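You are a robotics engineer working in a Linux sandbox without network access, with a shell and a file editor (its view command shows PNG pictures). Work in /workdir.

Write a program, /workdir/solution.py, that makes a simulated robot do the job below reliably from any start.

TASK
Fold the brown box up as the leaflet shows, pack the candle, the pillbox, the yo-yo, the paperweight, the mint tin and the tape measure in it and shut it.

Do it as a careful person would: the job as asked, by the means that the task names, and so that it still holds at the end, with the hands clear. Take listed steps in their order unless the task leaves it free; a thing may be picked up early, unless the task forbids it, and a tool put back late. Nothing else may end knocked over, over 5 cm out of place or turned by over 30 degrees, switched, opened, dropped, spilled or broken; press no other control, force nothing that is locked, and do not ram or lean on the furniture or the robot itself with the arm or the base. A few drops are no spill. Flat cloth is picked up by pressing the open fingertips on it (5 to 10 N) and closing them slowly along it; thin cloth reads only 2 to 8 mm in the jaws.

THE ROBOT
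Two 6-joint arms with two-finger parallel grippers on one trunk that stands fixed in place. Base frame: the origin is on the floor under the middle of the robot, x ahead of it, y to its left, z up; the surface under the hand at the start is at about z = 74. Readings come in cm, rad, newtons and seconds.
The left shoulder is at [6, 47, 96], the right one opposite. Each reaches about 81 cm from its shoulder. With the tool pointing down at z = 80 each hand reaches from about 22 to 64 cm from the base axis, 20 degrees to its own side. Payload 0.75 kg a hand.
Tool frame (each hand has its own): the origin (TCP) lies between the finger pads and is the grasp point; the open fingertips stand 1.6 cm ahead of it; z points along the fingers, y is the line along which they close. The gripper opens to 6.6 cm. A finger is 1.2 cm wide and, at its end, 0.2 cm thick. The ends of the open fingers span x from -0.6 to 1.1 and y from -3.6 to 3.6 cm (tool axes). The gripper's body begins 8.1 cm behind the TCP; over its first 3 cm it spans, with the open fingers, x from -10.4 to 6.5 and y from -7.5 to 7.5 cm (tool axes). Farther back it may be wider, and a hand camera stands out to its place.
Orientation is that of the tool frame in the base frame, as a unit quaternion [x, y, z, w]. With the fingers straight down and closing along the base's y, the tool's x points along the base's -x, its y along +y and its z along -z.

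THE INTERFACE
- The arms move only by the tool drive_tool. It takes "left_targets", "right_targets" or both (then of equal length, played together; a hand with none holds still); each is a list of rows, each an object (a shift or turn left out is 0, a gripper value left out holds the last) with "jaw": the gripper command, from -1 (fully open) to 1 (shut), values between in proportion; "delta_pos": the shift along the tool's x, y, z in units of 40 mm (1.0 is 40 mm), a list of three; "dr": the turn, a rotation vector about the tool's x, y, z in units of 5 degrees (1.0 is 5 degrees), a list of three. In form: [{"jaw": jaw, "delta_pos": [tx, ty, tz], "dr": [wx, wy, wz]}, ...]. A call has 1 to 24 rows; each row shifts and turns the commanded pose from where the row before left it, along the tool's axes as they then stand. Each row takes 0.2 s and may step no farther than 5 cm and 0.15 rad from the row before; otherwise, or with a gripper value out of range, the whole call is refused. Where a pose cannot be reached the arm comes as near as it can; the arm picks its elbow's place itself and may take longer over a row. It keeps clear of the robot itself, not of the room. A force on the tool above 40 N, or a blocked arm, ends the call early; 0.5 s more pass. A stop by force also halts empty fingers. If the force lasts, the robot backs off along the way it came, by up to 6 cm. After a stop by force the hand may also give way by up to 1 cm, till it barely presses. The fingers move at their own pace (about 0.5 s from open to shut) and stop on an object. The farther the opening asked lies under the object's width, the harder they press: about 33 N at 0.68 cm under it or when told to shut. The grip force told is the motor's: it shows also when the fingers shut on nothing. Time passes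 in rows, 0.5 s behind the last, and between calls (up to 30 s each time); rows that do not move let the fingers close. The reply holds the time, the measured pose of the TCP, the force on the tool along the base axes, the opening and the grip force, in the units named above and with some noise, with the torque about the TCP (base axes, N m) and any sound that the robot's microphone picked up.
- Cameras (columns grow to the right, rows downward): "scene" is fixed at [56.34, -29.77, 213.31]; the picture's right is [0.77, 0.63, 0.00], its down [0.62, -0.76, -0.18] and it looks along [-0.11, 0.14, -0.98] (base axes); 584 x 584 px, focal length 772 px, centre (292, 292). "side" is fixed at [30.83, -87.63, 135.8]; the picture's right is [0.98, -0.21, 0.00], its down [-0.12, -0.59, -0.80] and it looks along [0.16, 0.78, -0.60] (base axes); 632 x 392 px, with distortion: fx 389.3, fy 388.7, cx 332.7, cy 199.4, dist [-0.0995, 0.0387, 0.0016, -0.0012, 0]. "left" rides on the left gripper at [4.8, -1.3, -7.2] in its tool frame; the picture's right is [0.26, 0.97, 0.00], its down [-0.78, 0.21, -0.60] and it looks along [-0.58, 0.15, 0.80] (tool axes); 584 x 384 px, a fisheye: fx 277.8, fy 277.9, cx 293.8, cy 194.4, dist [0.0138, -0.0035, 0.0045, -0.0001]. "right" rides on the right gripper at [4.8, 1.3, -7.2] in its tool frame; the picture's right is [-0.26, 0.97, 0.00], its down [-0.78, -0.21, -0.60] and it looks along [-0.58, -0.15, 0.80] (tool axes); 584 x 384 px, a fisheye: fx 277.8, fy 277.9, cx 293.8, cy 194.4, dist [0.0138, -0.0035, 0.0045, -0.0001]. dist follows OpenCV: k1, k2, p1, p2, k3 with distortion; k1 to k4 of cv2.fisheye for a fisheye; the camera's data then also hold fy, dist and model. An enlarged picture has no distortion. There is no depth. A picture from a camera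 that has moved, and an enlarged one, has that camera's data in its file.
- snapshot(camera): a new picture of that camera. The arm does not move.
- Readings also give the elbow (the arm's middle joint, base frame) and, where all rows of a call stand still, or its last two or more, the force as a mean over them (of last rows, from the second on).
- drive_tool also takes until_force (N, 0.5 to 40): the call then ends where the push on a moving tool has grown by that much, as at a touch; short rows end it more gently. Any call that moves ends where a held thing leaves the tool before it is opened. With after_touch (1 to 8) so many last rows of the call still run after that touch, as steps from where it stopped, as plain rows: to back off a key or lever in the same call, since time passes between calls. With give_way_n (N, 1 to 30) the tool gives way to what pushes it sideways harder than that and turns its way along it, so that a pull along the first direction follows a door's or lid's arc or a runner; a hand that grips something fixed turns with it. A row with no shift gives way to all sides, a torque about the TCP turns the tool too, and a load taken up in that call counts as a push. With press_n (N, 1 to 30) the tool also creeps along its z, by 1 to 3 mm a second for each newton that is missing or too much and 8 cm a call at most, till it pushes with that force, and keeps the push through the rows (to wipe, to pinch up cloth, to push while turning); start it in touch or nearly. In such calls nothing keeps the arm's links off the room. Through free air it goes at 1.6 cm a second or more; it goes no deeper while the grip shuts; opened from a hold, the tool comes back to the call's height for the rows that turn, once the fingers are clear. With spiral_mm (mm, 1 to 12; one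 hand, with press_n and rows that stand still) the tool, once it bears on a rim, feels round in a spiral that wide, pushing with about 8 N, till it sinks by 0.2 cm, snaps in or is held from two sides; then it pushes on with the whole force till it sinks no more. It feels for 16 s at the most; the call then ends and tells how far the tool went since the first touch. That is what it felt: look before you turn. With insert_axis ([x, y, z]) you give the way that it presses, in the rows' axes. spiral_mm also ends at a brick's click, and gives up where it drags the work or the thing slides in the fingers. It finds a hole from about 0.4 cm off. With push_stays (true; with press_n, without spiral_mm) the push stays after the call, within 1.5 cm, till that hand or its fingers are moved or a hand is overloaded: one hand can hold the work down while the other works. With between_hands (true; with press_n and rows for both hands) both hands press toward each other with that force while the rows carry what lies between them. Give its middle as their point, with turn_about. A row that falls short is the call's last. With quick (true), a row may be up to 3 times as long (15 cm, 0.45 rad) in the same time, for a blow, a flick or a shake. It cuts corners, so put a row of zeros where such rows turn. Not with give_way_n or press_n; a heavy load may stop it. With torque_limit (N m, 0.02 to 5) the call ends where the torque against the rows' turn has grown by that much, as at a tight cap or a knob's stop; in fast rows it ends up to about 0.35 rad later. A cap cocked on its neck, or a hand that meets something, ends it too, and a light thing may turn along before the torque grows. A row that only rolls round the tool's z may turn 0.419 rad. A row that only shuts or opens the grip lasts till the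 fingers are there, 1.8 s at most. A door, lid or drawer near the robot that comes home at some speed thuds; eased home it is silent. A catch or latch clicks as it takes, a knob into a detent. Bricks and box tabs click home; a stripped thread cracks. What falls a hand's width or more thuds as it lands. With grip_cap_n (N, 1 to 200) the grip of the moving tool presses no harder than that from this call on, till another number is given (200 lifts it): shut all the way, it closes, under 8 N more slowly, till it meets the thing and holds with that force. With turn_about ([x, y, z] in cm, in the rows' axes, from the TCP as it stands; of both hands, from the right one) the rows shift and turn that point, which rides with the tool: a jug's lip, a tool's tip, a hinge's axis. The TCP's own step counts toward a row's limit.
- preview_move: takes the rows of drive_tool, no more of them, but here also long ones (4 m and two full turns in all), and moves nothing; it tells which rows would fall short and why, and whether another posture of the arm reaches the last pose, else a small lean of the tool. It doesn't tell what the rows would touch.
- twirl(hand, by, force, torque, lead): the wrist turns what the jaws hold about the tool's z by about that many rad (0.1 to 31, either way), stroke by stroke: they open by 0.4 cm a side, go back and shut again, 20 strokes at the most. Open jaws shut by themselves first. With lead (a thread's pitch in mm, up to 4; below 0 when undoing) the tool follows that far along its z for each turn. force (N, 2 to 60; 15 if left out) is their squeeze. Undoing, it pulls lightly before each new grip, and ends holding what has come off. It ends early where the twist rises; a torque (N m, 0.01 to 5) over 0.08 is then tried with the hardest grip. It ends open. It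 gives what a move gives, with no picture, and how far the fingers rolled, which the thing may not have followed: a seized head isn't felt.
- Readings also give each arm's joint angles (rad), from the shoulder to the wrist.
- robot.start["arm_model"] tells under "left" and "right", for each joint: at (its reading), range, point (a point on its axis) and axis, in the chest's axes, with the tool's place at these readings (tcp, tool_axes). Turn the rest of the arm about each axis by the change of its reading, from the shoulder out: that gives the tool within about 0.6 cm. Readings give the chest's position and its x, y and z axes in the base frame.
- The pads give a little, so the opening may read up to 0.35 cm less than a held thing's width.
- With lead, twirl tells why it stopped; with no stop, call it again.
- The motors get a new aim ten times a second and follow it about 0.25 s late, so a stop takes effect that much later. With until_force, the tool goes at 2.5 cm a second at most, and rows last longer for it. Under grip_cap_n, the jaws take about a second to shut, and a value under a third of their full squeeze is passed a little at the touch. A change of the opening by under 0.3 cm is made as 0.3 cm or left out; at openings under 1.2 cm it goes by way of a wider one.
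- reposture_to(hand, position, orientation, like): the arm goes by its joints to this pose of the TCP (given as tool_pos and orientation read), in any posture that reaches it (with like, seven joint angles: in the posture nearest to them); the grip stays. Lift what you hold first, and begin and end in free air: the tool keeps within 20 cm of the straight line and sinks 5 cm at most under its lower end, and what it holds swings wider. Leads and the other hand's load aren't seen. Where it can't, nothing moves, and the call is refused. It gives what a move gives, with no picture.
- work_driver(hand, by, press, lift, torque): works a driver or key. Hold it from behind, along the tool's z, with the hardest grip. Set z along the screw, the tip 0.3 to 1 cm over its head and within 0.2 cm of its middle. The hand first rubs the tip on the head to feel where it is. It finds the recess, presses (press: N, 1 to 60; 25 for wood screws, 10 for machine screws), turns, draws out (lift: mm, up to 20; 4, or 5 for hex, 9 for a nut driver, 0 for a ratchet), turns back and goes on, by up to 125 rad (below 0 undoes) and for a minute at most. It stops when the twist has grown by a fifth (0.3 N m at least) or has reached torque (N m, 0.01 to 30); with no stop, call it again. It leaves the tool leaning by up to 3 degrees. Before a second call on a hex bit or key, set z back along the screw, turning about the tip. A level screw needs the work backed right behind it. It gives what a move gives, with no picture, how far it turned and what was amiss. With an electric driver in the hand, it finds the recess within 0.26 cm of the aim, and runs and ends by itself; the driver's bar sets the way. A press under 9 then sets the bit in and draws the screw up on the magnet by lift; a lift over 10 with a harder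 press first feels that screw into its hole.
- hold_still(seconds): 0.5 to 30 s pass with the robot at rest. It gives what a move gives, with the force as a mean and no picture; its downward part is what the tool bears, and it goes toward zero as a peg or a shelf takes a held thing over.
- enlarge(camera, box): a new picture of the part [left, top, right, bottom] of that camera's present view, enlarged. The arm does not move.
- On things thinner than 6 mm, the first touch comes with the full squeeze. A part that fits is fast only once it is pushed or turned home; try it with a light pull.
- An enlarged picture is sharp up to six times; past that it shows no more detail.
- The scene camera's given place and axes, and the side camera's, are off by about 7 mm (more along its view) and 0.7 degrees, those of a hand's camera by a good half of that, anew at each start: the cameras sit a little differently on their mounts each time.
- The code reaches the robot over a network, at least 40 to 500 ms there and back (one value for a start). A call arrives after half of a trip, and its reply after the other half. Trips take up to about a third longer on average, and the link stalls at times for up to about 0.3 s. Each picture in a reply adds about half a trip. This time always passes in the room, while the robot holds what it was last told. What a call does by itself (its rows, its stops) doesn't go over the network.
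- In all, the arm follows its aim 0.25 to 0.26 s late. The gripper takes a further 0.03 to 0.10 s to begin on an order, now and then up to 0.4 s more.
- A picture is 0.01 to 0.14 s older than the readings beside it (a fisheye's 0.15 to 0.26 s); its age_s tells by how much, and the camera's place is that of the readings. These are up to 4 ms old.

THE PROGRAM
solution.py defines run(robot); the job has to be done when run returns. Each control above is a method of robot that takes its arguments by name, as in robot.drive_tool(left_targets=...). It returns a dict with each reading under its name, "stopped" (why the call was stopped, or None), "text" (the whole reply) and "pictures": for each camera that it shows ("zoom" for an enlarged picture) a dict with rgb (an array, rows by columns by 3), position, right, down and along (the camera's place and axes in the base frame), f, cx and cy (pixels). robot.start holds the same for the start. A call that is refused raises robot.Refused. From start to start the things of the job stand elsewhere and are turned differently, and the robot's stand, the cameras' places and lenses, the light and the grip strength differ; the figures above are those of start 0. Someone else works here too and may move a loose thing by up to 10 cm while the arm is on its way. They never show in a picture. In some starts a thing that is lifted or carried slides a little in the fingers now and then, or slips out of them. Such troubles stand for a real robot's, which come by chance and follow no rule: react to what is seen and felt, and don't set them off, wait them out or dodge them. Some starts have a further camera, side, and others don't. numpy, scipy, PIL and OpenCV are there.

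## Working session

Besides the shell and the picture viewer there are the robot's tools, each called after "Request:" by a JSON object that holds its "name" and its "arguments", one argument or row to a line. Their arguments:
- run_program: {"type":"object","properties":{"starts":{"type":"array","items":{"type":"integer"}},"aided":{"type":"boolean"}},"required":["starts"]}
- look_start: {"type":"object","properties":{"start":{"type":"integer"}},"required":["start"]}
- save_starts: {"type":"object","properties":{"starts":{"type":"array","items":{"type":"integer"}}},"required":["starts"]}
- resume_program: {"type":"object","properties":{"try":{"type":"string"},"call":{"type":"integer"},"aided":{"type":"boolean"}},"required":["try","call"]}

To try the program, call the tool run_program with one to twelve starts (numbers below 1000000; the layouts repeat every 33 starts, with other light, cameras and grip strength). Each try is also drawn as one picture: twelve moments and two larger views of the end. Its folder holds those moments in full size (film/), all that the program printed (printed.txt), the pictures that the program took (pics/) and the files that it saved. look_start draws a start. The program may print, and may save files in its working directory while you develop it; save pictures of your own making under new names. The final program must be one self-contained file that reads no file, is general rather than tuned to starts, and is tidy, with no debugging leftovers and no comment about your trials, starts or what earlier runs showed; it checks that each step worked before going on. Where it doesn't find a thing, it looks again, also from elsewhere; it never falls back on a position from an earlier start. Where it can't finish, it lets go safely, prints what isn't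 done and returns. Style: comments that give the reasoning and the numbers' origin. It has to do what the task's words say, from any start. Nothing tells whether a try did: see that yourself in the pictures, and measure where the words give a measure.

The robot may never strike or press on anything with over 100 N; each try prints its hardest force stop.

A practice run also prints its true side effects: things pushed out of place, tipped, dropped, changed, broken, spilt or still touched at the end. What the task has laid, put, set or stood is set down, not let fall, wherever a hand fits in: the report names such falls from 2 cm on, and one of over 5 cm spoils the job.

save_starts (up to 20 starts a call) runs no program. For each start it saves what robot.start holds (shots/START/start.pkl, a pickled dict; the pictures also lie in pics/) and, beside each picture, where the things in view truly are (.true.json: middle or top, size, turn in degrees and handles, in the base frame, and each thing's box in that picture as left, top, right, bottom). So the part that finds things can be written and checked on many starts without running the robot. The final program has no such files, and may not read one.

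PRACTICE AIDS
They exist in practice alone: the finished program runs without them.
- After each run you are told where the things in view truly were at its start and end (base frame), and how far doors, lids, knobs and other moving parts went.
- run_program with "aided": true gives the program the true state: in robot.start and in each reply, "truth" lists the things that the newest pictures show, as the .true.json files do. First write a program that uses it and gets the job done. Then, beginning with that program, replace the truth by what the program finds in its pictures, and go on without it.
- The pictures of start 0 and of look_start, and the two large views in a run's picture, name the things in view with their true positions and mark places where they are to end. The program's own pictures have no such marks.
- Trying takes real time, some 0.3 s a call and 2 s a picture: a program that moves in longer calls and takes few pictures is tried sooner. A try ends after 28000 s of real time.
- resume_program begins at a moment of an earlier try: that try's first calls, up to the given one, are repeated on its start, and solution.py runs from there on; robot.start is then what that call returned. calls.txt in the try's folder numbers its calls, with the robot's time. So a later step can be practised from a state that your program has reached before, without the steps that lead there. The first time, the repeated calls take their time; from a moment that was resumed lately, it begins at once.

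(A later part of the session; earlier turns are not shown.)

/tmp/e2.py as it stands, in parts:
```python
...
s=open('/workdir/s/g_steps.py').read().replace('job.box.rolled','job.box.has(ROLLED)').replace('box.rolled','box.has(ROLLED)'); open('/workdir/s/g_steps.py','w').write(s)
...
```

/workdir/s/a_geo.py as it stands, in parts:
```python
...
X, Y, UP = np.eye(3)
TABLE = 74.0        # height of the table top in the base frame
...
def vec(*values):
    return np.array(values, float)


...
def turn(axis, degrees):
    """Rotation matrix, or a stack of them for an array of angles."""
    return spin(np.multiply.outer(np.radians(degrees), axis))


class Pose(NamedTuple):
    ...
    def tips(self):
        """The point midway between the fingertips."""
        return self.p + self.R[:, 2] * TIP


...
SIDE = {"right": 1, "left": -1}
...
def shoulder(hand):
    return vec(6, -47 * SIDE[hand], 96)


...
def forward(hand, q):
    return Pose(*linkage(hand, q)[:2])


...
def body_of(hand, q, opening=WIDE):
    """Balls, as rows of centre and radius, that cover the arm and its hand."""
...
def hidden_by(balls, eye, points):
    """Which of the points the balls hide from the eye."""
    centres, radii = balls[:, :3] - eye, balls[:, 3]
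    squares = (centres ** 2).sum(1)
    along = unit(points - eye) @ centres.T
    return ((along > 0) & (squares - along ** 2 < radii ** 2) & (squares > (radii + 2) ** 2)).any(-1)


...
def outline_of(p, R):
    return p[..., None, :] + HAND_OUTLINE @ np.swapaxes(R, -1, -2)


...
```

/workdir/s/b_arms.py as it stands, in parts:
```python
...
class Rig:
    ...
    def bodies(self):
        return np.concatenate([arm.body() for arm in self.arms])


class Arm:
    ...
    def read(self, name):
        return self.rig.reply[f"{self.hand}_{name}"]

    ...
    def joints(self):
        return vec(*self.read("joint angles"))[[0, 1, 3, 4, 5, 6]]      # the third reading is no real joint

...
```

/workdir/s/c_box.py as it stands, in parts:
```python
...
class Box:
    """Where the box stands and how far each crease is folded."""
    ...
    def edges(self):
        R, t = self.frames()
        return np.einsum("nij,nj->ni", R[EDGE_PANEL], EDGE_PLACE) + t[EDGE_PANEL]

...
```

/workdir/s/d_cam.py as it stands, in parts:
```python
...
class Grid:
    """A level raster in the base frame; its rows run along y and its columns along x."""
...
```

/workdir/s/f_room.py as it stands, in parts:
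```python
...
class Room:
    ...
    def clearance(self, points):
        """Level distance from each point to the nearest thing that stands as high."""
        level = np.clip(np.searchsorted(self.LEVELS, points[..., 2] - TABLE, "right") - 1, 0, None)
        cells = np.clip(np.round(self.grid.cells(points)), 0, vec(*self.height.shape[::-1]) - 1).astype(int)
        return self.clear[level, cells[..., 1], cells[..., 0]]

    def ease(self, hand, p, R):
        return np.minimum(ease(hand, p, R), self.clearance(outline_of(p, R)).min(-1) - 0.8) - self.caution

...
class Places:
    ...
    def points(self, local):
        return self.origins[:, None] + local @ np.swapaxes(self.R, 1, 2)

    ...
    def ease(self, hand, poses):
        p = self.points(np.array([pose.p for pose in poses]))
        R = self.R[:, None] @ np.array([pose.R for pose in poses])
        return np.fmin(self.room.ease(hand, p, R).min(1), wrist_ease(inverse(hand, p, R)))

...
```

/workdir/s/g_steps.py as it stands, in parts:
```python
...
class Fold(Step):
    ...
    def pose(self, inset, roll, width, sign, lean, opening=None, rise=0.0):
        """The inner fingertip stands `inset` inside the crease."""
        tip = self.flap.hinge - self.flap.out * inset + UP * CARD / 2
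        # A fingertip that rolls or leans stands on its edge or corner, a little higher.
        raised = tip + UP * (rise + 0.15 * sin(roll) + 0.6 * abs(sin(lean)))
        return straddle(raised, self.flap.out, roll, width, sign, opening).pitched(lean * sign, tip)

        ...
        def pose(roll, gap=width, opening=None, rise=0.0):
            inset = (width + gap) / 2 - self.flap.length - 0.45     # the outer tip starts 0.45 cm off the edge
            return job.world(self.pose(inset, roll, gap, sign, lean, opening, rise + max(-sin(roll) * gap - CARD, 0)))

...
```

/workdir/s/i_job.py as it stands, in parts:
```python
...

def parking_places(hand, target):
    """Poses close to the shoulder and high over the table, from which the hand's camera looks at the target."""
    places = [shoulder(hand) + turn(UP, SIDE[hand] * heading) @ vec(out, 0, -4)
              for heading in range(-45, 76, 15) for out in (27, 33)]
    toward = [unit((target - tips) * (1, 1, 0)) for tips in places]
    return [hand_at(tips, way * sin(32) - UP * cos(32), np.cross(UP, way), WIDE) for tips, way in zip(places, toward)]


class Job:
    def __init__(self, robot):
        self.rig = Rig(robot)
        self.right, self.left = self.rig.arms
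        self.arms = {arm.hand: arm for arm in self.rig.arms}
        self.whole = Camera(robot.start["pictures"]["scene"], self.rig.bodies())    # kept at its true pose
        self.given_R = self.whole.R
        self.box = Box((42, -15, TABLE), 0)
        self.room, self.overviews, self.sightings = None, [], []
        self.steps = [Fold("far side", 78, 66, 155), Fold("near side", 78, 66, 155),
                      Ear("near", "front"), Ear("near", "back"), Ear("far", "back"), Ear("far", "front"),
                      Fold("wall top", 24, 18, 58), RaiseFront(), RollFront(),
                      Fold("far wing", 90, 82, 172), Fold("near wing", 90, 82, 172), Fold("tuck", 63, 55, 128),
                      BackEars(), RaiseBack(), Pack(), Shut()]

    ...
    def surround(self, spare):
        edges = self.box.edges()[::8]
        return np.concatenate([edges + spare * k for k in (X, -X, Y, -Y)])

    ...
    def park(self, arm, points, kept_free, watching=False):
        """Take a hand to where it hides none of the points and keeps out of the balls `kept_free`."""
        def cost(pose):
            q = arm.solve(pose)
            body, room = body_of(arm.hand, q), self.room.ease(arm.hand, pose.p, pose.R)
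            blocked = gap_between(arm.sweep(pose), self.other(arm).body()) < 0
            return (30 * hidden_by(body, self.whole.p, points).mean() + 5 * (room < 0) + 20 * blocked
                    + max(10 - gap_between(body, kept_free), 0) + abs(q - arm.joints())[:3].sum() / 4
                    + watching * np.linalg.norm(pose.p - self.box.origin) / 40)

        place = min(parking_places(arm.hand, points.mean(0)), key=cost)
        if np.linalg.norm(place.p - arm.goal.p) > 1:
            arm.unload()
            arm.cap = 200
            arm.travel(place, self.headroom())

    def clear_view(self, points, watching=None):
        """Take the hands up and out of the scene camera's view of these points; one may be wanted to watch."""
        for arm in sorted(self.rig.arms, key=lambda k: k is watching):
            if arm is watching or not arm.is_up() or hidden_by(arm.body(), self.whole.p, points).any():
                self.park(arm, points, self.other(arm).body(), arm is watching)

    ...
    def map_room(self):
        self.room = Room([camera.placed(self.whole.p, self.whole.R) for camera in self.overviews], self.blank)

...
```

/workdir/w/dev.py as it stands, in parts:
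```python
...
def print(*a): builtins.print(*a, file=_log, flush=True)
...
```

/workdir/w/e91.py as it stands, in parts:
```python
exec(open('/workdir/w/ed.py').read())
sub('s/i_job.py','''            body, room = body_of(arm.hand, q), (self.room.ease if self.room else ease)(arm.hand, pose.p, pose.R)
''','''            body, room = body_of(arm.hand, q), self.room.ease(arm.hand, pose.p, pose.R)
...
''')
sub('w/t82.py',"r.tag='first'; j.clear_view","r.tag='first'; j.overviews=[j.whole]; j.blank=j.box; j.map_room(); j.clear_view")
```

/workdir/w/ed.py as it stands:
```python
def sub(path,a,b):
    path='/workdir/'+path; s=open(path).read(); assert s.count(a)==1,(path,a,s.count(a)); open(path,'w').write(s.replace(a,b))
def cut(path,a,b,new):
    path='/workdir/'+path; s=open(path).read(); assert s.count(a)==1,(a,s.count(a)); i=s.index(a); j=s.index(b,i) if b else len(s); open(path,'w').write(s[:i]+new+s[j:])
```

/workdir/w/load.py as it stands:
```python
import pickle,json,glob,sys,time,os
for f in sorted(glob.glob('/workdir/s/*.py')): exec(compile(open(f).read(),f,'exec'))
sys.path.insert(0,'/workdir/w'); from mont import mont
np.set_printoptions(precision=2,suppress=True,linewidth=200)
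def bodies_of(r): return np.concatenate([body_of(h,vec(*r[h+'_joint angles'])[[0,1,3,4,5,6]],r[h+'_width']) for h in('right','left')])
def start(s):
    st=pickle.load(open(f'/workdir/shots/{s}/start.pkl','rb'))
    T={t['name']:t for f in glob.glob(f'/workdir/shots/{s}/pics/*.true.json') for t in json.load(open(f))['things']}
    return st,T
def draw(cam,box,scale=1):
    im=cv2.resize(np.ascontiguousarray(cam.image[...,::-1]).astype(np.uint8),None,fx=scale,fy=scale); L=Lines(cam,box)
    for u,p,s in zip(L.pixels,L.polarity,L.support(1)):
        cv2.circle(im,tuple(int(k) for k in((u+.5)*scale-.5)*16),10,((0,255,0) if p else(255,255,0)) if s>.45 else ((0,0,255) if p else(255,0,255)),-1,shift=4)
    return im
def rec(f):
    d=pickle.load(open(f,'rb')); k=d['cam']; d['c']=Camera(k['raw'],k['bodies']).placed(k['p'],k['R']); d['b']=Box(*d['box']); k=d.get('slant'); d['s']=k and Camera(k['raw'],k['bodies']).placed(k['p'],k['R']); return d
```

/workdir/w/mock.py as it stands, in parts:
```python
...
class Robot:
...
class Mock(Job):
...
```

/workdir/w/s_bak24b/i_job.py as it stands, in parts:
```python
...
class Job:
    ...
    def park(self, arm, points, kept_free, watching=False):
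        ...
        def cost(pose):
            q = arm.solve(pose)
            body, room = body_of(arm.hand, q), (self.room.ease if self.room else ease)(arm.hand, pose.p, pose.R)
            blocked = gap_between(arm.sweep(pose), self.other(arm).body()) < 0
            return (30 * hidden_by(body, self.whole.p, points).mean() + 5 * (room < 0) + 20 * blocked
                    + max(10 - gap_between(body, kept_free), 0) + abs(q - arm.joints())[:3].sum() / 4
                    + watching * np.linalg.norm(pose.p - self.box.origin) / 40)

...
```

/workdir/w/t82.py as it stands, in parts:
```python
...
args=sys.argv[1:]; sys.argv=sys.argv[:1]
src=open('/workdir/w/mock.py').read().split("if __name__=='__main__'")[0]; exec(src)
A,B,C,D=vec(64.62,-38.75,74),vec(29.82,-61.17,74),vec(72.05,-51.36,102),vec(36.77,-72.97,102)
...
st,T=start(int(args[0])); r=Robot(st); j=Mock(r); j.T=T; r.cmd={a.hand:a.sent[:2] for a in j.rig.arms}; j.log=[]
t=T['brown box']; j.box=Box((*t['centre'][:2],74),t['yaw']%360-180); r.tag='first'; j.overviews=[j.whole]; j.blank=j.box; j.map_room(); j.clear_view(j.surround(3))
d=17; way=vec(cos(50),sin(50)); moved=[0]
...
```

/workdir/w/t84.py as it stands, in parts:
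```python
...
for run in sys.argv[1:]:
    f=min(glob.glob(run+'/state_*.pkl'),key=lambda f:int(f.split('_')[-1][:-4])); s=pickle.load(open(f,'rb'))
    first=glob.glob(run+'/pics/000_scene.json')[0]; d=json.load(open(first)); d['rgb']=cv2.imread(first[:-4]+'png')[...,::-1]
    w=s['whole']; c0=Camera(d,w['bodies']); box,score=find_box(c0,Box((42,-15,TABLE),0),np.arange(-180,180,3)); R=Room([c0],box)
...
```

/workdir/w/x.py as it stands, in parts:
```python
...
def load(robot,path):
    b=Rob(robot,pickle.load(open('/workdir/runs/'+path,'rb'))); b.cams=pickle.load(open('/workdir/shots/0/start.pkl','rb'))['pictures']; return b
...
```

View /workdir/w/o.png

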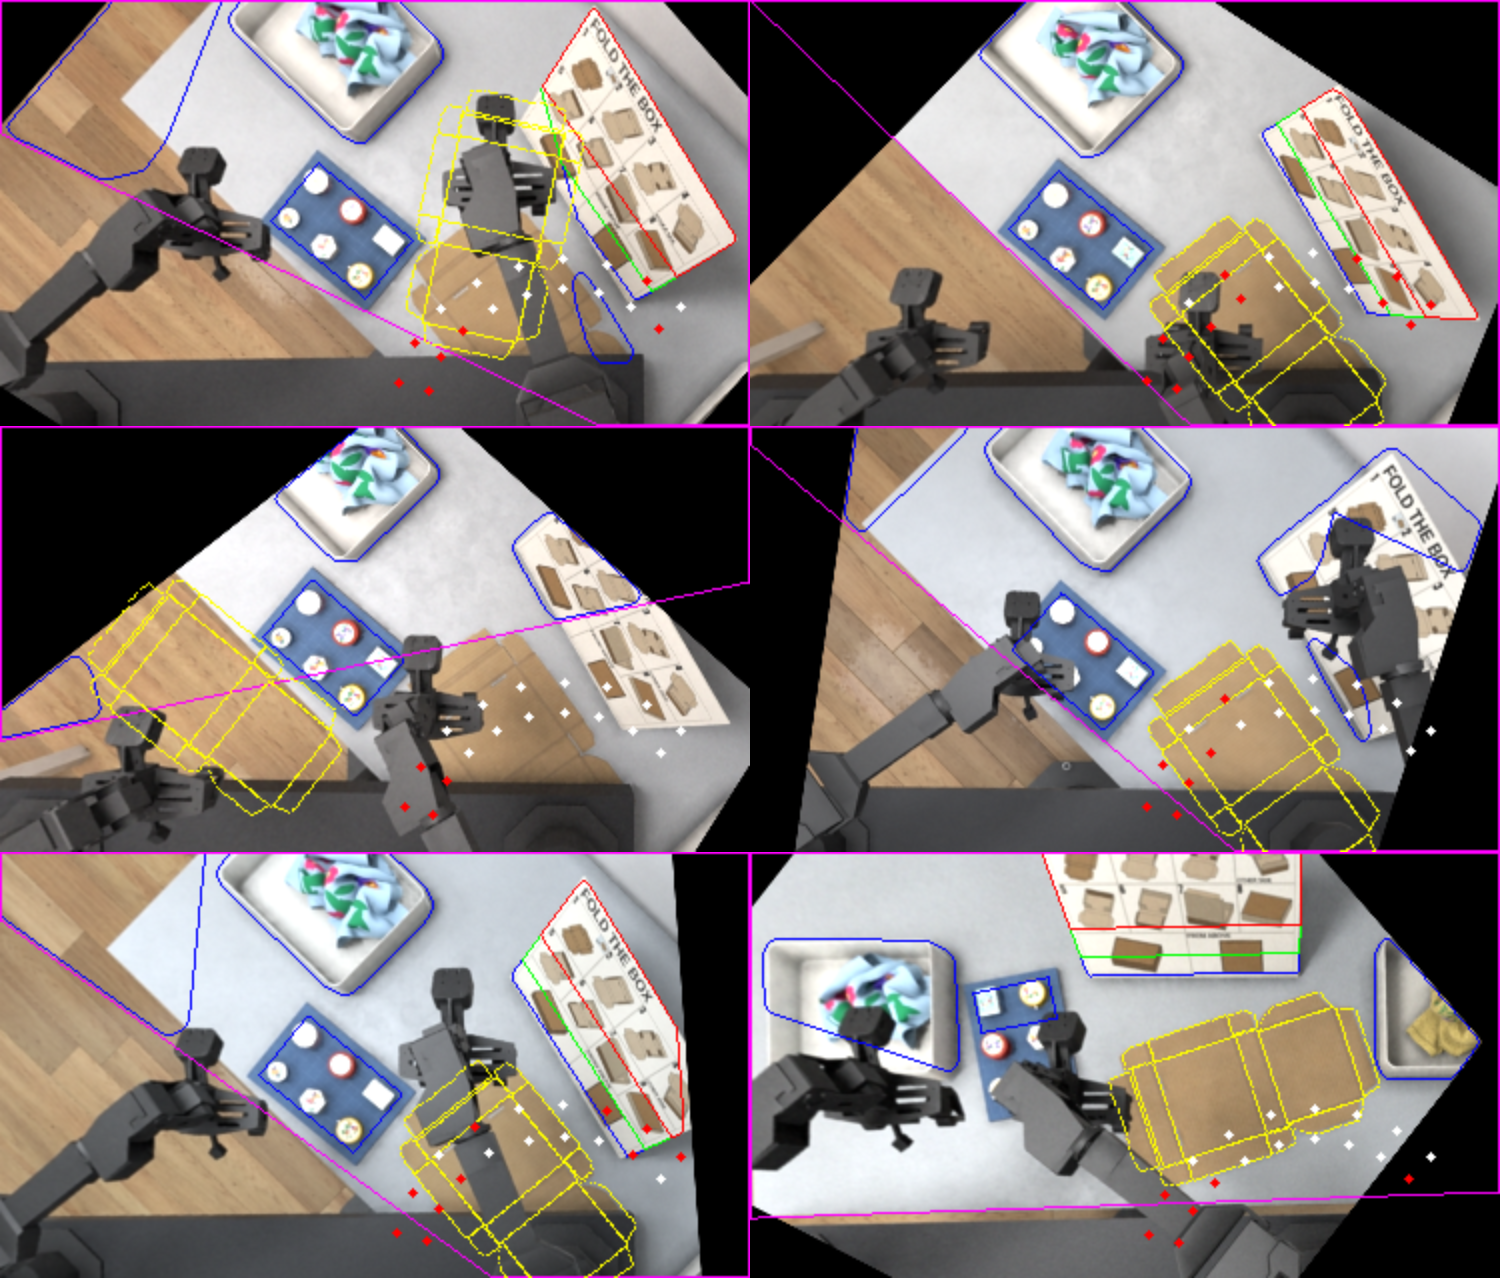

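```bash
cd /workdir; cp w/s_bak24b/i_job.py s/i_job.py; cat > w/e92.py <<'E'
exec(open('/workdir/w/ed.py').read())
sub('s/i_job.py','''def parking_places(hand, target):
    """Poses close to the shoulder and high over the table, from which the hand's camera looks at the target."""
    places = [shoulder(hand) + turn(UP, SIDE[hand] * heading) @ vec(out, 0, -4)
''','''def parking_places(hand, target, height):
    """Poses close to the shoulder and so high over the table, from which the hand's camera looks at the target."""
    places = [shoulder(hand) * (1, 1, 0) + turn(UP, SIDE[hand] * heading) @ vec(out, 0, TABLE + height)
''')
sub('s/i_job.py','''            body, room = body_of(arm.hand, q), (self.room.ease if self.room else ease)(arm.hand, pose.p, pose.R)
''','''            body, room = body_of(arm.hand, q), (self.room.ease if self.room else ease)(arm.hand, pose.p, pose.R)
            if self.room:       # a free place behind the leaflet is no use if the way there brushes it
                way = [forward(arm.hand, k) for k in np.linspace(q, arm.joints(), 16)[1:7]]
                room = min(room, *(self.room.clearance(outline_of(k.p, k.R)).min() - 0.8 for k in way))
''')
sub('s/i_job.py','''        place = min(parking_places(arm.hand, points.mean(0)), key=cost)
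''','''        # Till the table is mapped, the hand stays higher than anything that stands on it.
        place = min(parking_places(arm.hand, points.mean(0), 18 if self.room else 28), key=cost)
''')
sub('w/t82.py',"r.tag='first'; j.overviews=[j.whole]; j.blank=j.box; j.map_room(); j.clear_view","r.tag='first'; j.clear_view")
E
python3 w/e92.py; python3 w/t82.py 3 3.2 2>&1 | cut -c1-200 | tail -30
cat > w/t85.py <<'E'
import sys
args=sys.argv[1:]; sys.argv=sys.argv[:1]
src=open('/workdir/w/mock.py').read().split("if __name__=='__main__'")[0]; exec(src)
_pp=parking_places
for run in args:
    first=glob.glob(run+'/pics/000_scene.json')[0]; d=json.load(open(first)); d['rgb']=cv2.imread(first[:-4]+'png')[...,::-1]
    f=min(glob.glob(run+'/state_*.pkl'),key=lambda f:int(f.split('_')[-1][:-4])); s=pickle.load(open(f,'rb')); n=int(run.split('start')[1])
    out=[]
    for H in (18,28):
        parking_places=lambda h,t,_: _pp(h,t,H)
        st,T=start(n%33); st['pictures']['scene']=d; r=Robot(st); j=Mock(r); r.cmd={a.hand:a.sent[:2] for a in j.rig.arms}
        j.box=blank=Box(*s['blank']); res=[]
        for pts in (j.surround(3),Grid((25,-55),(60,25),5).points(TABLE).reshape(-1,3))[::-1]:
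            j.clear_view(pts); b=j.rig.bodies()
            res.append(f"hid {hidden_by(b,j.whole.p,blank.edges()).mean():.2f} e {min(ease(a.hand,a.goal.p,a.goal.R) for a in j.rig.arms):.1f} R{j.right.goal.tips[:2].round()}")
        out.append(f'H{H} '+' '.join(res))
    print(run[5:],' | '.join(out),flush=True)
E
ls -d runs/132* runs/126* runs/125* | xargs -P2 -n 6 python3 w/t85.py
```

```text
cal6 SlideBtba>(33,-18,-53) cal7 cal8 Foldtns>(41,-24,-52) Foldtwt>(35,-20,-12) RollFriis>(35,-11,32) BackEatbe>(37,-12,16) mR25 cL25(52,0) cR25 pL25(52,0) pR20 yL25(52,0) yR25 pL25(52,0) pR20 tR25 Sh
(368, 'Foldftt', ((2.9), (3.8), (3.4), 3, 5, ((53.0), (-39.0), (78.0))), ((53.0), (-39.0), (78.0)))
(382, 'Foldftt', ((2.9), (3.8), (3.4), 3, 5, ((53.0), (-39.0), (78.0))), ((53.0), (-39.0), (78.0)))
(434, 'RaiseBtbw', ((1.6), (2.7), (1.8), 3, 4, ((53.0), (-31.0), (78.0))), ((53.0), (-31.0), (78.0)))
(435, 'RaiseBtbw', ((1.6), (2.7), (1.8), 0, 2, ((53.0), (-31.0), (78.0))), ((53.0), (-31.0), (78.0)))
(436, 'RaiseBtbw', ((1.6), (2.7), (1.8), 0, 20, ((53.0), (-31.0), (78.0))), ((49.0), (-17.0), (91.0)))
125_start208 H18 hid 0.00 e 7.6 R[ 39. -47.] hid 0.00 e 7.6 R[ 39. -47.] | H28 hid 0.00 e 6.4 R[ 39. -47.] hid 0.00 e 6.4 R[ 39. -47.]
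125_start202 H18 hid 0.00 e 4.3 R[ 39. -47.] hid 0.00 e 4.3 R[ 39. -47.] | H28 hid 0.00 e 4.3 R[ 39. -47.] hid 0.00 e 4.3 R[ 39. -47.]
125_start209 H18 hid 0.00 e 7.3 R[ 38. -56.] hid 0.00 e 7.3 R[ 38. -56.] | H28 hid 0.00 e 5.0 R[ 38. -56.] hid 0.00 e 5.0 R[ 38. -56.]
125_start203 H18 hid 0.00 e 6.4 R[ 38. -56.] hid 0.00 e 6.4 R[ 38. -56.] | H28 hid 0.00 e 5.0 R[ 38. -56.] hid 0.00 e 5.0 R[ 38. -56.]
125_start204 H18 hid 0.00 e 8.5 R[ 39. -47.] hid 0.00 e 8.5 R[ 39. -47.] | H28 hid 0.00 e 6.4 R[ 39. -47.] hid 0.00 e 6.4 R[ 39. -47.]
125_start210 H18 hid 0.03 e 4.3 R[ 38. -56.] hid 0.00 e 4.3 R[ 35. -63.] | H28 hid 0.01 e 4.3 R[ 38. -56.] hid 0.00 e 4.3 R[ 35. -63.]
125_start211 H18 hid 0.00 e 7.0 R[ 38. -56.] hid 0.00 e 7.0 R[ 38. -56.] | H28 hid 0.00 e 5.0 R[ 38. -56.] hid 0.00 e 5.0 R[ 38. -56.]
125_start205 H18 hid 0.00 e 7.9 R[ 38. -56.] hid 0.00 e 7.9 R[ 38. -56.] | H28 hid 0.00 e 6.4 R[ 39. -47.] hid 0.00 e 6.4 R[ 39. -47.]
125_start212 H18 hid 0.00 e 7.1 R[ 38. -56.] hid 0.00 e 7.1 R[ 38. -56.] | H28 hid 0.00 e 6.4 R[ 39. -47.] hid 0.00 e 6.4 R[ 39. -47.]
125_start206 H18 hid 0.00 e 8.4 R[ 38. -56.] hid 0.00 e 8.4 R[ 38. -56.] | H28 hid 0.00 e 6.4 R[ 39. -47.] hid 0.00 e 6.4 R[ 39. -47.]
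125_start213 H18 hid 0.00 e 8.0 R[ 38. -56.] hid 0.00 e 8.0 R[ 38. -56.] | H28 hid 0.00 e 5.0 R[ 38. -56.] hid 0.00 e 5.0 R[ 38. -56.]
125_start207 H18 hid 0.00 e 8.0 R[ 38. -56.] hid 0.00 e 8.0 R[ 38. -56.] | H28 hid 0.00 e 5.0 R[ 38. -56.] hid 0.00 e 5.0 R[ 38. -56.]
126_start207 H18 hid 0.00 e 8.0 R[ 38. -56.] hid 0.00 e 8.0 R[ 38. -56.] | H28 hid 0.00 e 5.0 R[ 38. -56.] hid 0.00 e 5.0 R[ 38. -56.]
126_start219 H18 hid 0.00 e 6.9 R[ 35. -64.] hid 0.00 e 6.9 R[ 35. -64.] | H28 hid 0.00 e 4.0 R[ 35. -64.] hid 0.00 e 4.0 R[ 35. -64.]
126_start214 H18 hid 0.00 e 7.4 R[ 39. -47.] hid 0.00 e 7.4 R[ 39. -47.] | H28 hid 0.00 e 6.4 R[ 39. -47.] hid 0.00 e 6.4 R[ 39. -47.]
126_start220 H18 hid 0.00 e 8.1 R[ 39. -47.] hid 0.00 e 8.1 R[ 39. -47.] | H28 hid 0.00 e 6.4 R[ 39. -47.] hid 0.00 e 6.4 R[ 39. -47.]
126_start215 H18 hid 0.00 e 8.4 R[ 38. -56.] hid 0.00 e 8.4 R[ 38. -56.] | H28 hid 0.00 e 6.4 R[ 39. -47.] hid 0.00 e 6.4 R[ 39. -47.]
126_start221 H18 hid 0.00 e 6.7 R[ 38. -56.] hid 0.00 e 6.7 R[ 38. -56.] | H28 hid 0.00 e 6.4 R[ 39. -47.] hid 0.00 e 6.4 R[ 39. -47.]
126_start216 H18 hid 0.00 e 4.3 R[ 38. -56.] hid 0.00 e 4.3 R[ 38. -56.] | H28 hid 0.00 e 4.3 R[ 39. -47.] hid 0.00 e 4.3 R[ 38. -56.]
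126_start222 H18 hid 0.00 e 8.4 R[ 38. -56.] hid 0.00 e 8.4 R[ 38. -56.] | H28 hid 0.00 e 5.0 R[ 38. -56.] hid 0.00 e 5.0 R[ 38. -56.]
126_start223 H18 hid 0.00 e 6.9 R[ 35. -64.] hid 0.00 e 6.9 R[ 35. -64.] | H28 hid 0.00 e 4.0 R[ 35. -64.] hid 0.00 e 4.0 R[ 35. -64.]
126_start217 H18 hid 0.01 e 7.3 R[ 38. -56.] hid 0.00 e 7.3 R[ 35. -63.] | H28 hid 0.00 e 5.0 R[ 38. -56.] hid 0.00 e 4.9 R[ 35. -63.]
126_start224 H18 hid 0.00 e 5.9 R[ 38. -56.] hid 0.00 e 5.9 R[ 38. -56.] | H28 hid 0.00 e 5.9 R[ 39. -47.] hid 0.00 e 5.9 R[ 39. -47.]
126_start218 H18 hid 0.00 e 6.7 R[ 39. -47.] hid 0.00 e 6.7 R[ 39. -47.] | H28 hid 0.00 e 6.4 R[ 39. -47.] hid 0.00 e 6.4 R[ 39. -47.]
132_start225 H18 hid 0.00 e 7.9 R[ 39. -47.] hid 0.00 e 7.9 R[ 39. -47.] | H28 hid 0.00 e 6.4 R[ 39. -47.] hid 0.00 e 6.4 R[ 39. -47.]
132_start231 H18 hid 0.00 e 6.3 R[ 39. -47.] hid 0.00 e 6.3 R[ 39. -47.] | H28 hid 0.00 e 3.6 R[ 29. -24.] hid 0.00 e 3.6 R[ 29. -24.]
132_start226 H18 hid 0.00 e 8.7 R[ 39. -47.] hid 0.00 e 8.7 R[ 39. -47.] | H28 hid 0.00 e 6.4 R[ 39. -47.] hid 0.00 e 6.4 R[ 39. -47.]
132_start232 H18 hid 0.00 e 5.9 R[ 38. -56.] hid 0.00 e 5.9 R[ 38. -56.] | H28 hid 0.00 e 5.9 R[ 39. -47.] hid 0.00 e 5.9 R[ 39. -47.]
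132_start227 H18 hid 0.00 e 7.0 R[ 38. -56.] hid 0.00 e 7.0 R[ 38. -56.] | H28 hid 0.00 e 6.4 R[ 39. -47.] hid 0.00 e 6.4 R[ 39. -47.]
132_start233 H18 hid 0.00 e 8.1 R[ 39. -47.] hid 0.00 e 8.1 R[ 39. -47.] | H28 hid 0.00 e 6.4 R[ 39. -47.] hid 0.00 e 6.4 R[ 39. -47.]
132_start228 H18 hid 0.00 e 6.2 R[ 38. -56.] hid 0.00 e 6.2 R[ 38. -56.] | H28 hid 0.00 e 5.0 R[ 38. -56.] hid 0.00 e 5.0 R[ 38. -56.]
132_start234 H18 hid 0.03 e 3.3 R[ 38. -56.] hid 0.03 e 3.3 R[ 29. -60.] | H28 hid 0.03 e 3.3 R[ 38. -56.] hid 0.03 e 2.8 R[ 29. -60.]
132_start229 H18 hid 0.00 e 5.5 R[ 38. -56.] hid 0.00 e 5.5 R[ 38. -56.] | H28 hid 0.00 e 5.5 R[ 39. -47.] hid 0.00 e 5.5 R[ 39. -47.]
132_start243 H18 hid 0.06 e 7.7 R[ 38. -56.] hid 0.00 e 7.7 R[ 35. -64.] | H28 hid 0.02 e 5.0 R[ 38. -56.] hid 0.00 e 4.6 R[ 35. -64.]
132_start230 H18 hid 0.00 e 6.9 R[ 39. -47.] hid 0.00 e 6.9 R[ 39. -47.] | H28 hid 0.00 e 6.4 R[ 39. -47.] hid 0.00 e 6.4 R[ 39. -47.]
132_start267 H18 hid 0.18 e 4.3 R[ 35. -64.] hid 0.16 e 1.8 R[ 25. -66.] | H28 hid 0.20 e 4.3 R[ 38. -56.] hid 0.15 e 1.8 R[ 25. -66.]
```

```bash
cd /workdir; (seq 0 32 | grep -v '^3$' | xargs -P 2 -n 4 python3 w/mock.py) | sort -n > w/mock_after2.txt; python3 - <<'E'
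import re
f=lambda p:{l.split()[0]:re.sub(r' cpu\d+','',l.strip()) for l in open(p)}
a,b=f('/workdir/w/mock_after.txt'),f('/workdir/w/mock_after2.txt')
for k in a:
    x,y=(' '.join(v[k].split()[3:]) for v in(a,b))
    if x!=y: print('-',a[k][:260]); print('+',b[k][:260])
print(len(a),len(b))
E
```

```text
- 9 t1346 n554 cal>(43,-8,-30) Earfei>(43,-9,-28) Earfei>(39,-19,-12) RollFriis>(43,-10,-8) BackEatbe>(41,-11,12) Shutstl>(41,-9,4) maxpitch 15 | BAD carry:-1.5/4.8 | GAP RollFriis:-1.5
+ 9 t1346 n554 cal>(43,-8,-30) Earfei>(43,-9,-28) Earfei>(39,-19,-12) RollFriis>(43,-10,-8) BackEatbe>(41,-11,12) Shutstl>(41,-9,4) maxpitch 15 | BAD carry:-1.5/5.2 | GAP RollFriis:-1.5
- 21 t1366 n565 cal>(46,-11,-30) Foldtfs>(48,-13,-30) Foldtfs>(49,-13,-30) Earbei>(41,-22,-4) RaiseFtfw>(41,-18,0) RollFriis>(41,-11,0) Packttm>(42,-11,16) Shutstl>(42,-8,8) maxpitch 0 | BAD  | GAP RollFriis:-1.5
+ 21 t1371 n565 cal>(46,-11,-30) Foldtfs>(48,-13,-30) Foldtfs>(49,-13,-30) Earbei>(41,-21,-8) RaiseFtfw>(41,-18,0) RollFriis>(41,-11,0) Packttm>(42,-11,16) Shutstl>(42,-8,8) maxpitch 0 | BAD  | GAP RollFriis:-1.5
- 22 t1289 n538 Foldtfs>(42,-16,-8) Earfei>(39,-19,-8) RollFriis>(43,-10,-8) BackEatbe>(41,-11,12) Shutstl>(41,-9,4) maxpitch 0 | BAD carry:-1.5/8.6 | GAP RollFriis:-1.5
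+ 22 t1289 n538 Foldtfs>(42,-16,-8) Earfei>(39,-19,-8) RollFriis>(43,-10,-8) BackEatbe>(41,-11,12) Shutstl>(41,-9,4) maxpitch 0 | BAD carry:-1.5/8.2 | GAP RollFriis:-1.5
32 32
```

```bash
cd /workdir; cat s/g_steps.py | sed -n 1,430p
```

```text
# ------------------------------------------------------------------------------------------- folding steps
# All poses here are in the box frame. A step tells what room it needs, works, and is judged by the next look.

class Step:
    name = ""
    hinges = ()     # creases that the step may change a lot, in the order in which to look for them
    tries = 4

    def done(self, job):
        raise NotImplementedError

    def will_do(self, job):
        """Whether the job can go on although the tries are used up."""
        return False

    def due(self, box):
        """The step itself, or an earlier one that has come undone."""
        return self

    def needs(self, box):
        raise NotImplementedError

    def run(self, job):
        raise NotImplementedError


def blend(keys, count):
    """`count` + 1 rows spread evenly through a table of key rows."""
    places = np.linspace(0, len(keys) - 1, count + 1)
    return np.array([np.interp(places, range(len(keys)), column) for column in np.transpose(keys)]).T


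def tipped(degrees):
    """Fingers pointing down and by this much toward the box's front."""
    return vec(0, sin(degrees), -cos(degrees))


class Pin:
    """A hand that holds the box down by pressing on a spot of it."""

    def __init__(self, hand, spot, pitches, opening):
        # The fingers close across the box, which turns the hand's bulky side away from the other hand.
        self.need = Need(hand, {k: [hand_at(spot, tipped(k), SIDE[hand] * X, opening)] for k in pitches})

    def press(self, job, glance=False):
        arm, pose = job.arms[self.need.hand], self.need.ways[job.way(self.need)][0]
        job.hover(arm, pose, glance=glance)
        arm.line(job.world(pose), step=1.5)
        arm.bear(23)


class Flap(NamedTuple):
    hinge: np.ndarray
    out: np.ndarray
    length: float
    sign: int


FLAPS = {"far side": Flap(PANELS["far side"].hinge, X, 4.55, -1),
         "near side": Flap(PANELS["near side"].hinge, -X, 4.55, 1),
         "far wing": Flap(PANELS["far wing"].hinge, X, 3.79, -1),
         "near wing": Flap(PANELS["near wing"].hinge, -X, 3.79, 1),
         "tuck": Flap(PANELS["tuck"].hinge, -Y, 3.74, -1),
         "wall top": Flap(vec(0, 13.5, CARD / 2), Y, 4.62, 1)}      # its two creases act as one


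def bend_of(box):
    return box.angles["wall top"] + box.angles["inner wall"]


def resting(bent):
    """The angle to which a crease springs back after it was bent so far."""
    return max(0.55 * bent - 4.6, 0)


class Fold(Step):
    """Fold a flap with one hand: the inner fingertip holds the card down, the outer finger folds."""
    tries = 18
    ROLL = 48           # the hand rolls outward no farther, or its finger rail meets the table
    PAD_LEAN = 6        # a finger's inner face falls back from its tip by this angle

    def __init__(self, hinge, wanted, least, bend_to):
        """The flap is to rest at `wanted` degrees, for which it is bent to `bend_to`."""
        self.name, self.hinges, self.flap = f"folding the {hinge}", (hinge,), FLAPS[hinge]
        self.wanted, self.least, self.bend_to = wanted, least, bend_to
        self.felt = 0.0         # where the flap rests, going by how far the jaws carried it
        # The edge stays on the outer fingertip, as the crease breaks, if that starts `deeper` than the inner one
        # and grips `firmly`. On the front strip either would drag the inner one over the first of the two creases.
        self.two_creases = hinge == "wall top"
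        self.deeper, self.firmly = (0.02, 11) if self.two_creases else (0.1, 14.5)
        self.lifts = 0          # how many were made in a row
        flap, signs = self.flap, (self.flap.sign, -self.flap.sign)
        self.lifting = Need("right", {
            (sign, lean, top): [self.pose(0.8, k, flap.length + 0.8, sign, lean) for k in (-6, top / 2, top)]
            for lean in (0, 10, -10) for top in (45, 40) for sign in signs})
        self.pinching = Need("right", {(sign, lean): [self.pose(*k, sign, lean) for k in (
            (1.5, 0, WIDE), (1.5, 24, 5.5), (1.5, self.ROLL, 5), (3.9, 0, WIDE), (3.9, self.ROLL, 1))]
            for sign in signs for lean in (0, 10, -10, 18, -18)})

    def angle(self, box):
        """Pictures tell small angles only to about 10 degrees; there the feel decides, unless they belie it.

        Lifts that slipped may have raised the flap all the same, so with each of them the pictures count more."""
        seen = bend_of(box) if self.two_creases else box.angles[self.hinges[0]]
        doubt = (seen, 9, 4, 0)[min(self.lifts, 3)]
        return seen if seen >= 30 else max(self.felt * (self.felt < 40), seen - doubt, 0)

    def done(self, job):
        return self.angle(job.box) >= self.wanted

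    def will_do(self, job):
        return self.angle(job.box) >= self.least

    def lies_flat(self, box):
        return self.angle(box) < 9      # the edge is then too low for a pad to get under it

    def needs(self, box):
        return [self.lifting, self.pinching] if self.lies_flat(box) else [self.pinching]

    def run(self, job):
        start = self.angle(job.box)
        self.lifts, self.felt = (self.lifts + 1) * self.lies_flat(job.box), 0.0
        if self.lifts:
            self.lift(job, job.right)
        else:
            self.pinch(job, job.right, min(start, 100))

    def pose(self, inset, roll, width, sign, lean, opening=None, rise=0.0):
        """The inner fingertip stands `inset` inside the crease."""
        tip = self.flap.hinge - self.flap.out * inset + UP * CARD / 2
        # A fingertip that rolls or leans stands on its edge or corner, a little higher.
        raised = tip + UP * (rise + 0.15 * sin(roll) + 0.6 * abs(sin(lean)))
        return straddle(raised, self.flap.out, roll, width, sign, opening).pitched(lean * sign, tip)

    @contextlib.contextmanager
    def then_let_go(self, job, arm, inset, rise, sign, lean):
        """However the fold ends, the hand rolls back as it opens. That frees a fingertip which has dug into the
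        card; drawn straight out, it would take the box along."""
        try:
            yield
        finally:
            roll = np.degrees(np.arcsin(sign * arm.pose().R[2, 1]))
            arm.unload(rise)
            arm.cap = 200
            rows = blend([(roll, arm.read("width")), (min(roll, 12), WIDE)], 8 if roll > 30 else 4)
            # The jaws act a row sooner than the arm, and would jab the lower fingertip down.
            arm.follow(job.world(self.pose(inset, k, gap, sign, lean, earlier, rise))
                       for (k, gap), earlier in zip([*rows[1:], rows[-1]], rows[:, 1]))

    def lift(self, job, arm):
        """Pinch the flat flap between its cut edge and a fingertip inside its crease, and roll it up."""
        sign, lean, top = job.way(self.lifting)
        width = min(self.flap.length + 2.1, WIDE)
        # The outer tip stands on the table to get all of the 3 mm edge; the inner one comes down as the jaws close.
        step_down = CARD - 0.03 + self.deeper
        roll = -np.degrees(step_down / width)

        def pose(roll, gap=width, opening=None, rise=0.0):
            inset = (width + gap) / 2 - self.flap.length - 0.45     # the outer tip starts 0.45 cm off the edge
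            return job.world(self.pose(inset, roll, gap, sign, lean, opening, rise + max(-sin(roll) * gap - CARD, 0)))

        job.hover(arm, job.box.own(pose(roll, opening=width)))
        arm.line(pose(roll, rise=0.6))
        arm.settle()
        arm.push = -5 * UP
        arm.line(pose(roll), step=0.4)
        arm.bear(27)
        for _ in range(2):
            roll -= np.degrees(step_down / width + sign * arm.pose().R[2, 1])
            arm.follow([pose(roll)] * 2)
        # While both tips share the push, a harder grip would drag the inner one over the card.
        held = arm.grip(0, cap=11)
        if self.two_creases and held < self.flap.length + 0.4:
            self.deeper -= 0.03     # the inner wall's crease must not break first; the other would then stay flat
            raise Snag("the inner fingertip slid over the crease")
        with self.then_let_go(job, arm, 0, 0.6, sign, lean):
            # The crease resists most just before it breaks, and more so if hurried, so the first rows are short.
            for goal, rows in ((4, 3), (14, 4), (22, 2), (30, 2), (top, 3)):
                arm.ease_off()
                arm.follow(pose(k, held) for k in np.linspace(roll, goal, rows + 1)[1:])
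                roll, arm.cap = goal, self.firmly
                if goal == 4 and self.lifts > 1 and not self.two_creases:
                    arm.stay(4)     # after a slip, the firmer grip gets the second that it needs to build up
                # An inner fingertip that slides as far as the crease catches there, and the lift can go on.
                narrowest = min(held, self.flap.length + 0.5 * self.two_creases) - 0.5 - roll / 60
                if arm.read("width") < narrowest or arm.read("finger_force") < 3:
                    break
                self.felt = resting(1.3 * (roll + 3))   # the flap is a shorter lever than the pinch, and turns more
        if self.felt < 5 and not self.two_creases:
            # The pinch holds best with the inner tip come down about 0.4 cm inside the crease.
            self.deeper = np.clip(self.deeper + 0.04 * (held - self.flap.length - 0.4), 0, 0.2)
            self.firmly = min(self.firmly + 1.5, 19)

    def pinch_plan(self, inset, start):
        """Rows of flap angle, hand roll and opening that keep the flap's edge on one spot of the outer pad."""
        def outer_face(angle):      # root, direction and edge, seen from the inner fingertip
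            way = vec(cos(angle), sin(angle))
            root = vec(inset + way[1] * CARD / 2, -(way[0] + 1) * CARD / 2)
            return root, way, root + self.flap.length * way

        spot, roll, rows = min(outer_face(start)[2][1], 2.2), 0.0, []
        for angle in np.linspace(start, self.bend_to, int(max(self.bend_to - start, 0) / 5) + 2):
            edge = outer_face(min(angle, 125))[2]
            follows = np.arctan2(edge[1], edge[0]) - np.arcsin(min(spot / np.linalg.norm(edge), 0.99))
            roll = min(self.ROLL, max(roll, np.degrees(follows)))
            hand = np.array([(cos(roll), sin(roll)), (-sin(roll), cos(roll))])
            root, way, edge = (hand @ k for k in outer_face(angle))
            width = edge[0] - max(edge[1], 0) * np.tan(np.radians(self.PAD_LEAN))
            if root[1] < 0 < way[1] - 1e-3:     # past upright it is the fingertip that bears on the face
                width = max(width * (edge[1] > 0), root[0] - way[0] * root[1] / way[1])
            # With the flap nearly in line with the pinch, closing would only crush it.
            if rows and (width < 0.5 or (roll == self.ROLL and angle - roll < 42 and angle < 95)):
                break
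            rows.append((angle, roll, width))
        return np.array(rows)

    def pinch(self, job, arm, start):
        """Stand the inner fingertip inside the crease and close the outer finger over the raised flap."""
        sign, lean = job.way(self.pinching)
        if start >= self.wanted - 4:
            self.wanted -= 2        # a crease that comes this near may have given all it can
        inset = min(3.9, WIDE - 0.5 - self.flap.length * cos(start) - sin(start) * CARD / 2)
        plan = self.pinch_plan(inset, start)
        _, roll, width = plan[0]

        def pose(roll, width, opening, rise=0.0):
            return self.pose(inset, roll, width, sign, lean, opening, rise)

        job.hover(arm, pose(roll, WIDE, WIDE))
        arm.line(job.world(pose(roll, WIDE, WIDE, 0.5)))
        arm.settle(0.12, 2)
        arm.push = -5 * UP
        arm.line(job.world(pose(roll, WIDE, WIDE)))
        arm.bear(22)
        arm.cap = 10
        arm.follow(job.world(pose(roll, *k)) for k in blend([(WIDE, WIDE), (width, width - 0.8)], 3)[1:])
        stalled = 0.4 + np.clip(arm.read("width") - width, 0, 0.5)      # the jaws may be off the plan from the start
        with self.then_let_go(job, arm, inset, 0.4, sign, lean):
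            for first in range(1, len(plan), 5):
                # The jaws are asked for less than the plan so that they press; the flap holds them back by `lag`.
                part, lag = plan[first:first + 5], np.clip(arm.read("width") - arm.opening, 0, 0.8)
                asked = np.maximum(part[:, 2] - np.where(part[:, 0] < 100, 0.8, 0.3), 0)
                arm.cap = 10 if part[0, 0] < 100 else 20
                arm.ease_off()
                arm.follow(job.world(pose(roll, min(k + lag, width), k)) for (_, roll, width), k in zip(part, asked))
                angle, roll, width = part[-1]
                if arm.read("width") > width + stalled:
                    break
                if arm.read("finger_force") > 3:
                    self.felt = resting(angle)


class Ear(Step):
    """Turn an ear in: one fingertip stands on the floor and the other swings the ear round it.

    The outer finger leans away at first so that it pushes low; a push at the top would fold the side over."""
    # Heading of the outer finger, roll, opening, share of the lean.
    SWING = blend([(-54, 6, 6.6, 1), (-38, 6, 6.6, 1), (-20, 5, 6.3, 1), (0, 4, 5.3, 0.75), (18, 4, 3.9, 0.33),
                   (33, 4, 2.5, 0), (40, 4, 1.0, 0)], 24)

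    def __init__(self, end, place):
        self.name, self.hinges = f"turning the {end} {place} ear in", (f"{end} side", f"{end} {place} ear")
        self.along, self.inward = (Y if place == "front" else -Y), -ENDS[end] * X
        self.tip = self.along * 5.8 - self.inward * (HALF_WIDTH - 2.2) + UP * CARD
        self.ways = {(first, lean, sign): [self.pose(row, lean, sign) for row in self.SWING[first::4]]
                     for lean in (24, 20) for first in (0, 4) for sign in (1, -1)}

    def pose(self, row, lean, sign, width=None):
        heading, roll, planned, share = row
        tip, width = self.tip + UP * 0.5 * sin(lean * share), width or planned
        pose = straddle(tip, self.along * cos(heading) + self.inward * sin(heading), roll, width, sign, width)
        return pose.pitched(-lean * share * sign * self.inward[0] * self.along[1], tip)

    def done(self, job):
        return job.box.angles[self.hinges[1]] >= 55

    def will_do(self, job):
        return job.box.angles[self.hinges[1]] >= 42

    def needs(self, box):
        """Where room is short the first rows are left out, unless the ear is seen to stand outward."""
        outward = box.angles[self.hinges[1]] < -12
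        return [Need("right", {way: poses for way, poses in self.ways.items() if not (outward and way[0])})]

    def run(self, job):
        arm, (first, *way) = job.right, job.way(*self.needs(job.box))
        start, aside = self.pose(self.SWING[first], *way), 0.3 * self.along - 1.1 * self.inward
        job.hover(arm, start.shifted(aside))
        arm.line(job.world(start.shifted(aside + 0.6 * UP)))
        arm.line(job.world(start.shifted(0.5 * UP)), step=0.6)
        arm.settle(0.15, 2)
        arm.push = -5 * UP
        arm.line(job.world(start))
        arm.bear(21)
        arm.cap = 8
        for last in range(first + 4, len(self.SWING), 4):
            arm.ease_off()
            arm.follow(job.world(self.pose(row, *way)) for row in self.SWING[last - 3:last + 1])
            if arm.read("width") > self.SWING[last, 2] + 0.5:
                break
        arm.follow(job.world(self.pose(self.SWING[last - k], *way, min(WIDE, self.SWING[last, 2] + k)))
                   for k in range(1, 5))
        arm.cap = 200


FRONT_HINGE = PANELS["front wall"].hinge


class RaiseFront(Step):
    """The left finger gets under the bent-up inner wall and swings the whole strip up; the right pins the floor.

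    It pushes 7.8 cm from the hinge, since a shorter lever bends the wall's top crease instead."""
    name, hinges = "raising the front wall", ("front wall",)

    def __init__(self):
        self.pin = Pin("right", vec(4, -2, CARD), (20,), 4)
        self.need = Need("left", {(roll, pitch): [self.pose(*k, pitch) for k in [(11.4, 2.5, -40), (10, 0.5, -40)]
                                                  + self.stroke(roll)[4::2] + self.retreat(roll)]
                                  for pitch in (0, -8, 8) for roll in (-12, -26, -40)})

    @staticmethod
    def stroke(roll):
        """Fingertip from the hinge (y, z) and the hand's roll, which ends as given."""
        return [(8.2, 0.5, -40), (7.9, 1.6, -40)] + [(7.8 * cos(k), 7.8 * sin(k), end) for k, end
                                                     in np.linspace((22, -40), (106, roll), 7)]

    @staticmethod
    def retreat(roll):
        return [(3, 7.8, min(roll, -25)), (6, 7.5, min(roll, -25)), (8, 12, -20)]

    @staticmethod
    def pose(y, z, roll, pitch):
        tip = FRONT_HINGE + vec(0, y, z)
        return straddle_outer(tip, Y, roll, 5.5, 1, 5.5).pitched(pitch, tip)

    def done(self, job):
        wall = job.box.angles["front wall"]
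        return wall >= 24 and wall + bend_of(job.box) / 2 >= 40     # pictures confuse the wall's rise with the bend

    def needs(self, box):
        return [self.pin.need, self.need]

    def run(self, job):
        arm, (roll, pitch) = job.left, job.way(self.need)
        end = max(job.box.front_profile()[0][2, 0], 7.5) + 0.7

        def through(*rows, step):
            arm.line(*(job.world(self.pose(*row, pitch)) for row in rows), step=step)

        self.pin.press(job, glance=True)
        job.hover(arm, self.pose(end + 1.5, 2.5, -40, pitch), glance=False)
        through((end + 1.5, 2.5, -40), (end, 0.5, -40), step=2.5)
        arm.settle()
        through(*self.stroke(roll), step=0.7)
        through(*self.retreat(roll), step=2.5)


class RollFront(Step):
    """The left hand tips the inner wall over and squeezes the roll shut, then presses its tabs into the slots.

    The right holds a side wall upright: its ear then stops the front wall at 90 degrees, as the roll needs."""
    name, hinges = "rolling the inner wall into its slots", ("front wall",)
    tries = 8
    # Inner fingertip from the hinge (y, z) and opening.
    OVER = [(3.5, 6.7, 4), (1.5, 7.3, 4), (-0.5, 7.4, 4)]
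    DOWN = [(-2, 7.1, 4.3), (-3.1, 6.1, 4.8), (-3.5, 4.8, 5.2), (-3.5, 3.4, 5.2)]
    IN = [(-3.1, 2.4, 4.4), (-2.9, 2.2, 3.4)]
    # The tabs scrape over the floor, so the squeeze has to act low, yet with the fingertips off the floor.
    LOW = [(-2.5, 1.8, 2.8), (-2.4, 1.1, 2.8), (-2.4, 0.6, 2.8)]
    SQUEEZE = [(-2.4 + 0.2 * k, 0.6, 2.7 - 0.3 * k) for k in range(1, 9)]
    THICK = ROLL_TOP + CARD

    def __init__(self):
        self.holding = Need("right", {0: [self.hold(90), self.hold(90).shifted(5 * UP)]})
        keys = [(7, 6.3, 4), self.OVER[-1], self.DOWN[-1], self.LOW[-1], self.SQUEEZE[-1]]
        self.need = Need("left", {pitch: [self.pose(*k, pitch) for k in keys] for pitch in (0, -6, 6, -12, 12)})
        self.gathering = Need("left", {pitch: poses + [self.gatherer(k, -36, WIDE, pitch) for k in (15, 95)]
                                       for pitch, poses in self.need.ways.items()})
        self.pressing = Need("left", {(k, sign): [hand_at(vec(0, HALF_DEPTH - 0.5, RIM), tipped(-k), sign * X, 5)]
                                      for k in (0, 10) for sign in (-1, 1)})
        self.presses, self.missed = 0, False

    @staticmethod
    def hold(angle):
        return hand_at(PANELS["near side"].hinge - 5 * Y + 1.8 * vec(-cos(angle), 0, sin(angle)), -UP, X)

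    def pose(self, y, z, opening, pitch, x=-2.0):
        tip = FRONT_HINGE + vec(x, y, z + 0.5 * abs(sin(pitch)))
        return straddle(tip, Y, 0, max(opening, self.THICK), 1, opening).pitched(pitch, tip)

    @staticmethod
    def gatherer(wall, roll, opening, pitch):
        """The outer fingertip reaches 1 cm under the front wall's top corner, with the wall at this angle."""
        wall, pad = max(wall, 15), max(wall, 90 + roll)
        tip = FRONT_HINGE + (WALL + 0.1) * vec(0, cos(wall), sin(wall)) - vec(2, cos(pad) - 0.3, sin(pad) - 0.1)
        return straddle_outer(tip, Y, roll, opening, 1, opening).pitched(pitch, tip)

    @staticmethod
    def hangs_over(box):
        """Whether the strip has sprung back from an earlier try."""
        return bend_of(box) >= 65

    def done(self, job):
        return job.box.has(ROLLED) and job.rig.clicks >= 2

    def will_do(self, job):
        return job.box.has(ROLLED)

    def due(self, box):
        """The fingertip has to get under the strip's edge while the other finger stays over the board's things.

        After a miss the strip lies lower than it looks; beyond the table's edge it hardly shows."""
        high, self.missed = box.front_profile()[0][2, 1] > THING_TOP + 1.6 and not self.missed, False
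        return self if high or self.hangs_over(box) else RaiseFront()

    def needs(self, box):
        if box.has(ROLLED):
            return [self.need]
        return [self.holding, self.gathering if self.hangs_over(box) else self.need]

    def run(self, job):
        arm, pitch, x = job.left, job.way(self.needs(job.box)[-1]), -2.0
        if job.box.has(ROLLED):
            # A tab that stayed out is worked on from right above it.
            self.presses += 1
            x = 4.0 * (-1) ** self.presses
            job.hover(arm, self.pose(*self.LOW[0], pitch, x))
            arm.line(job.world(self.pose(*self.LOW[0], pitch, x)))
```

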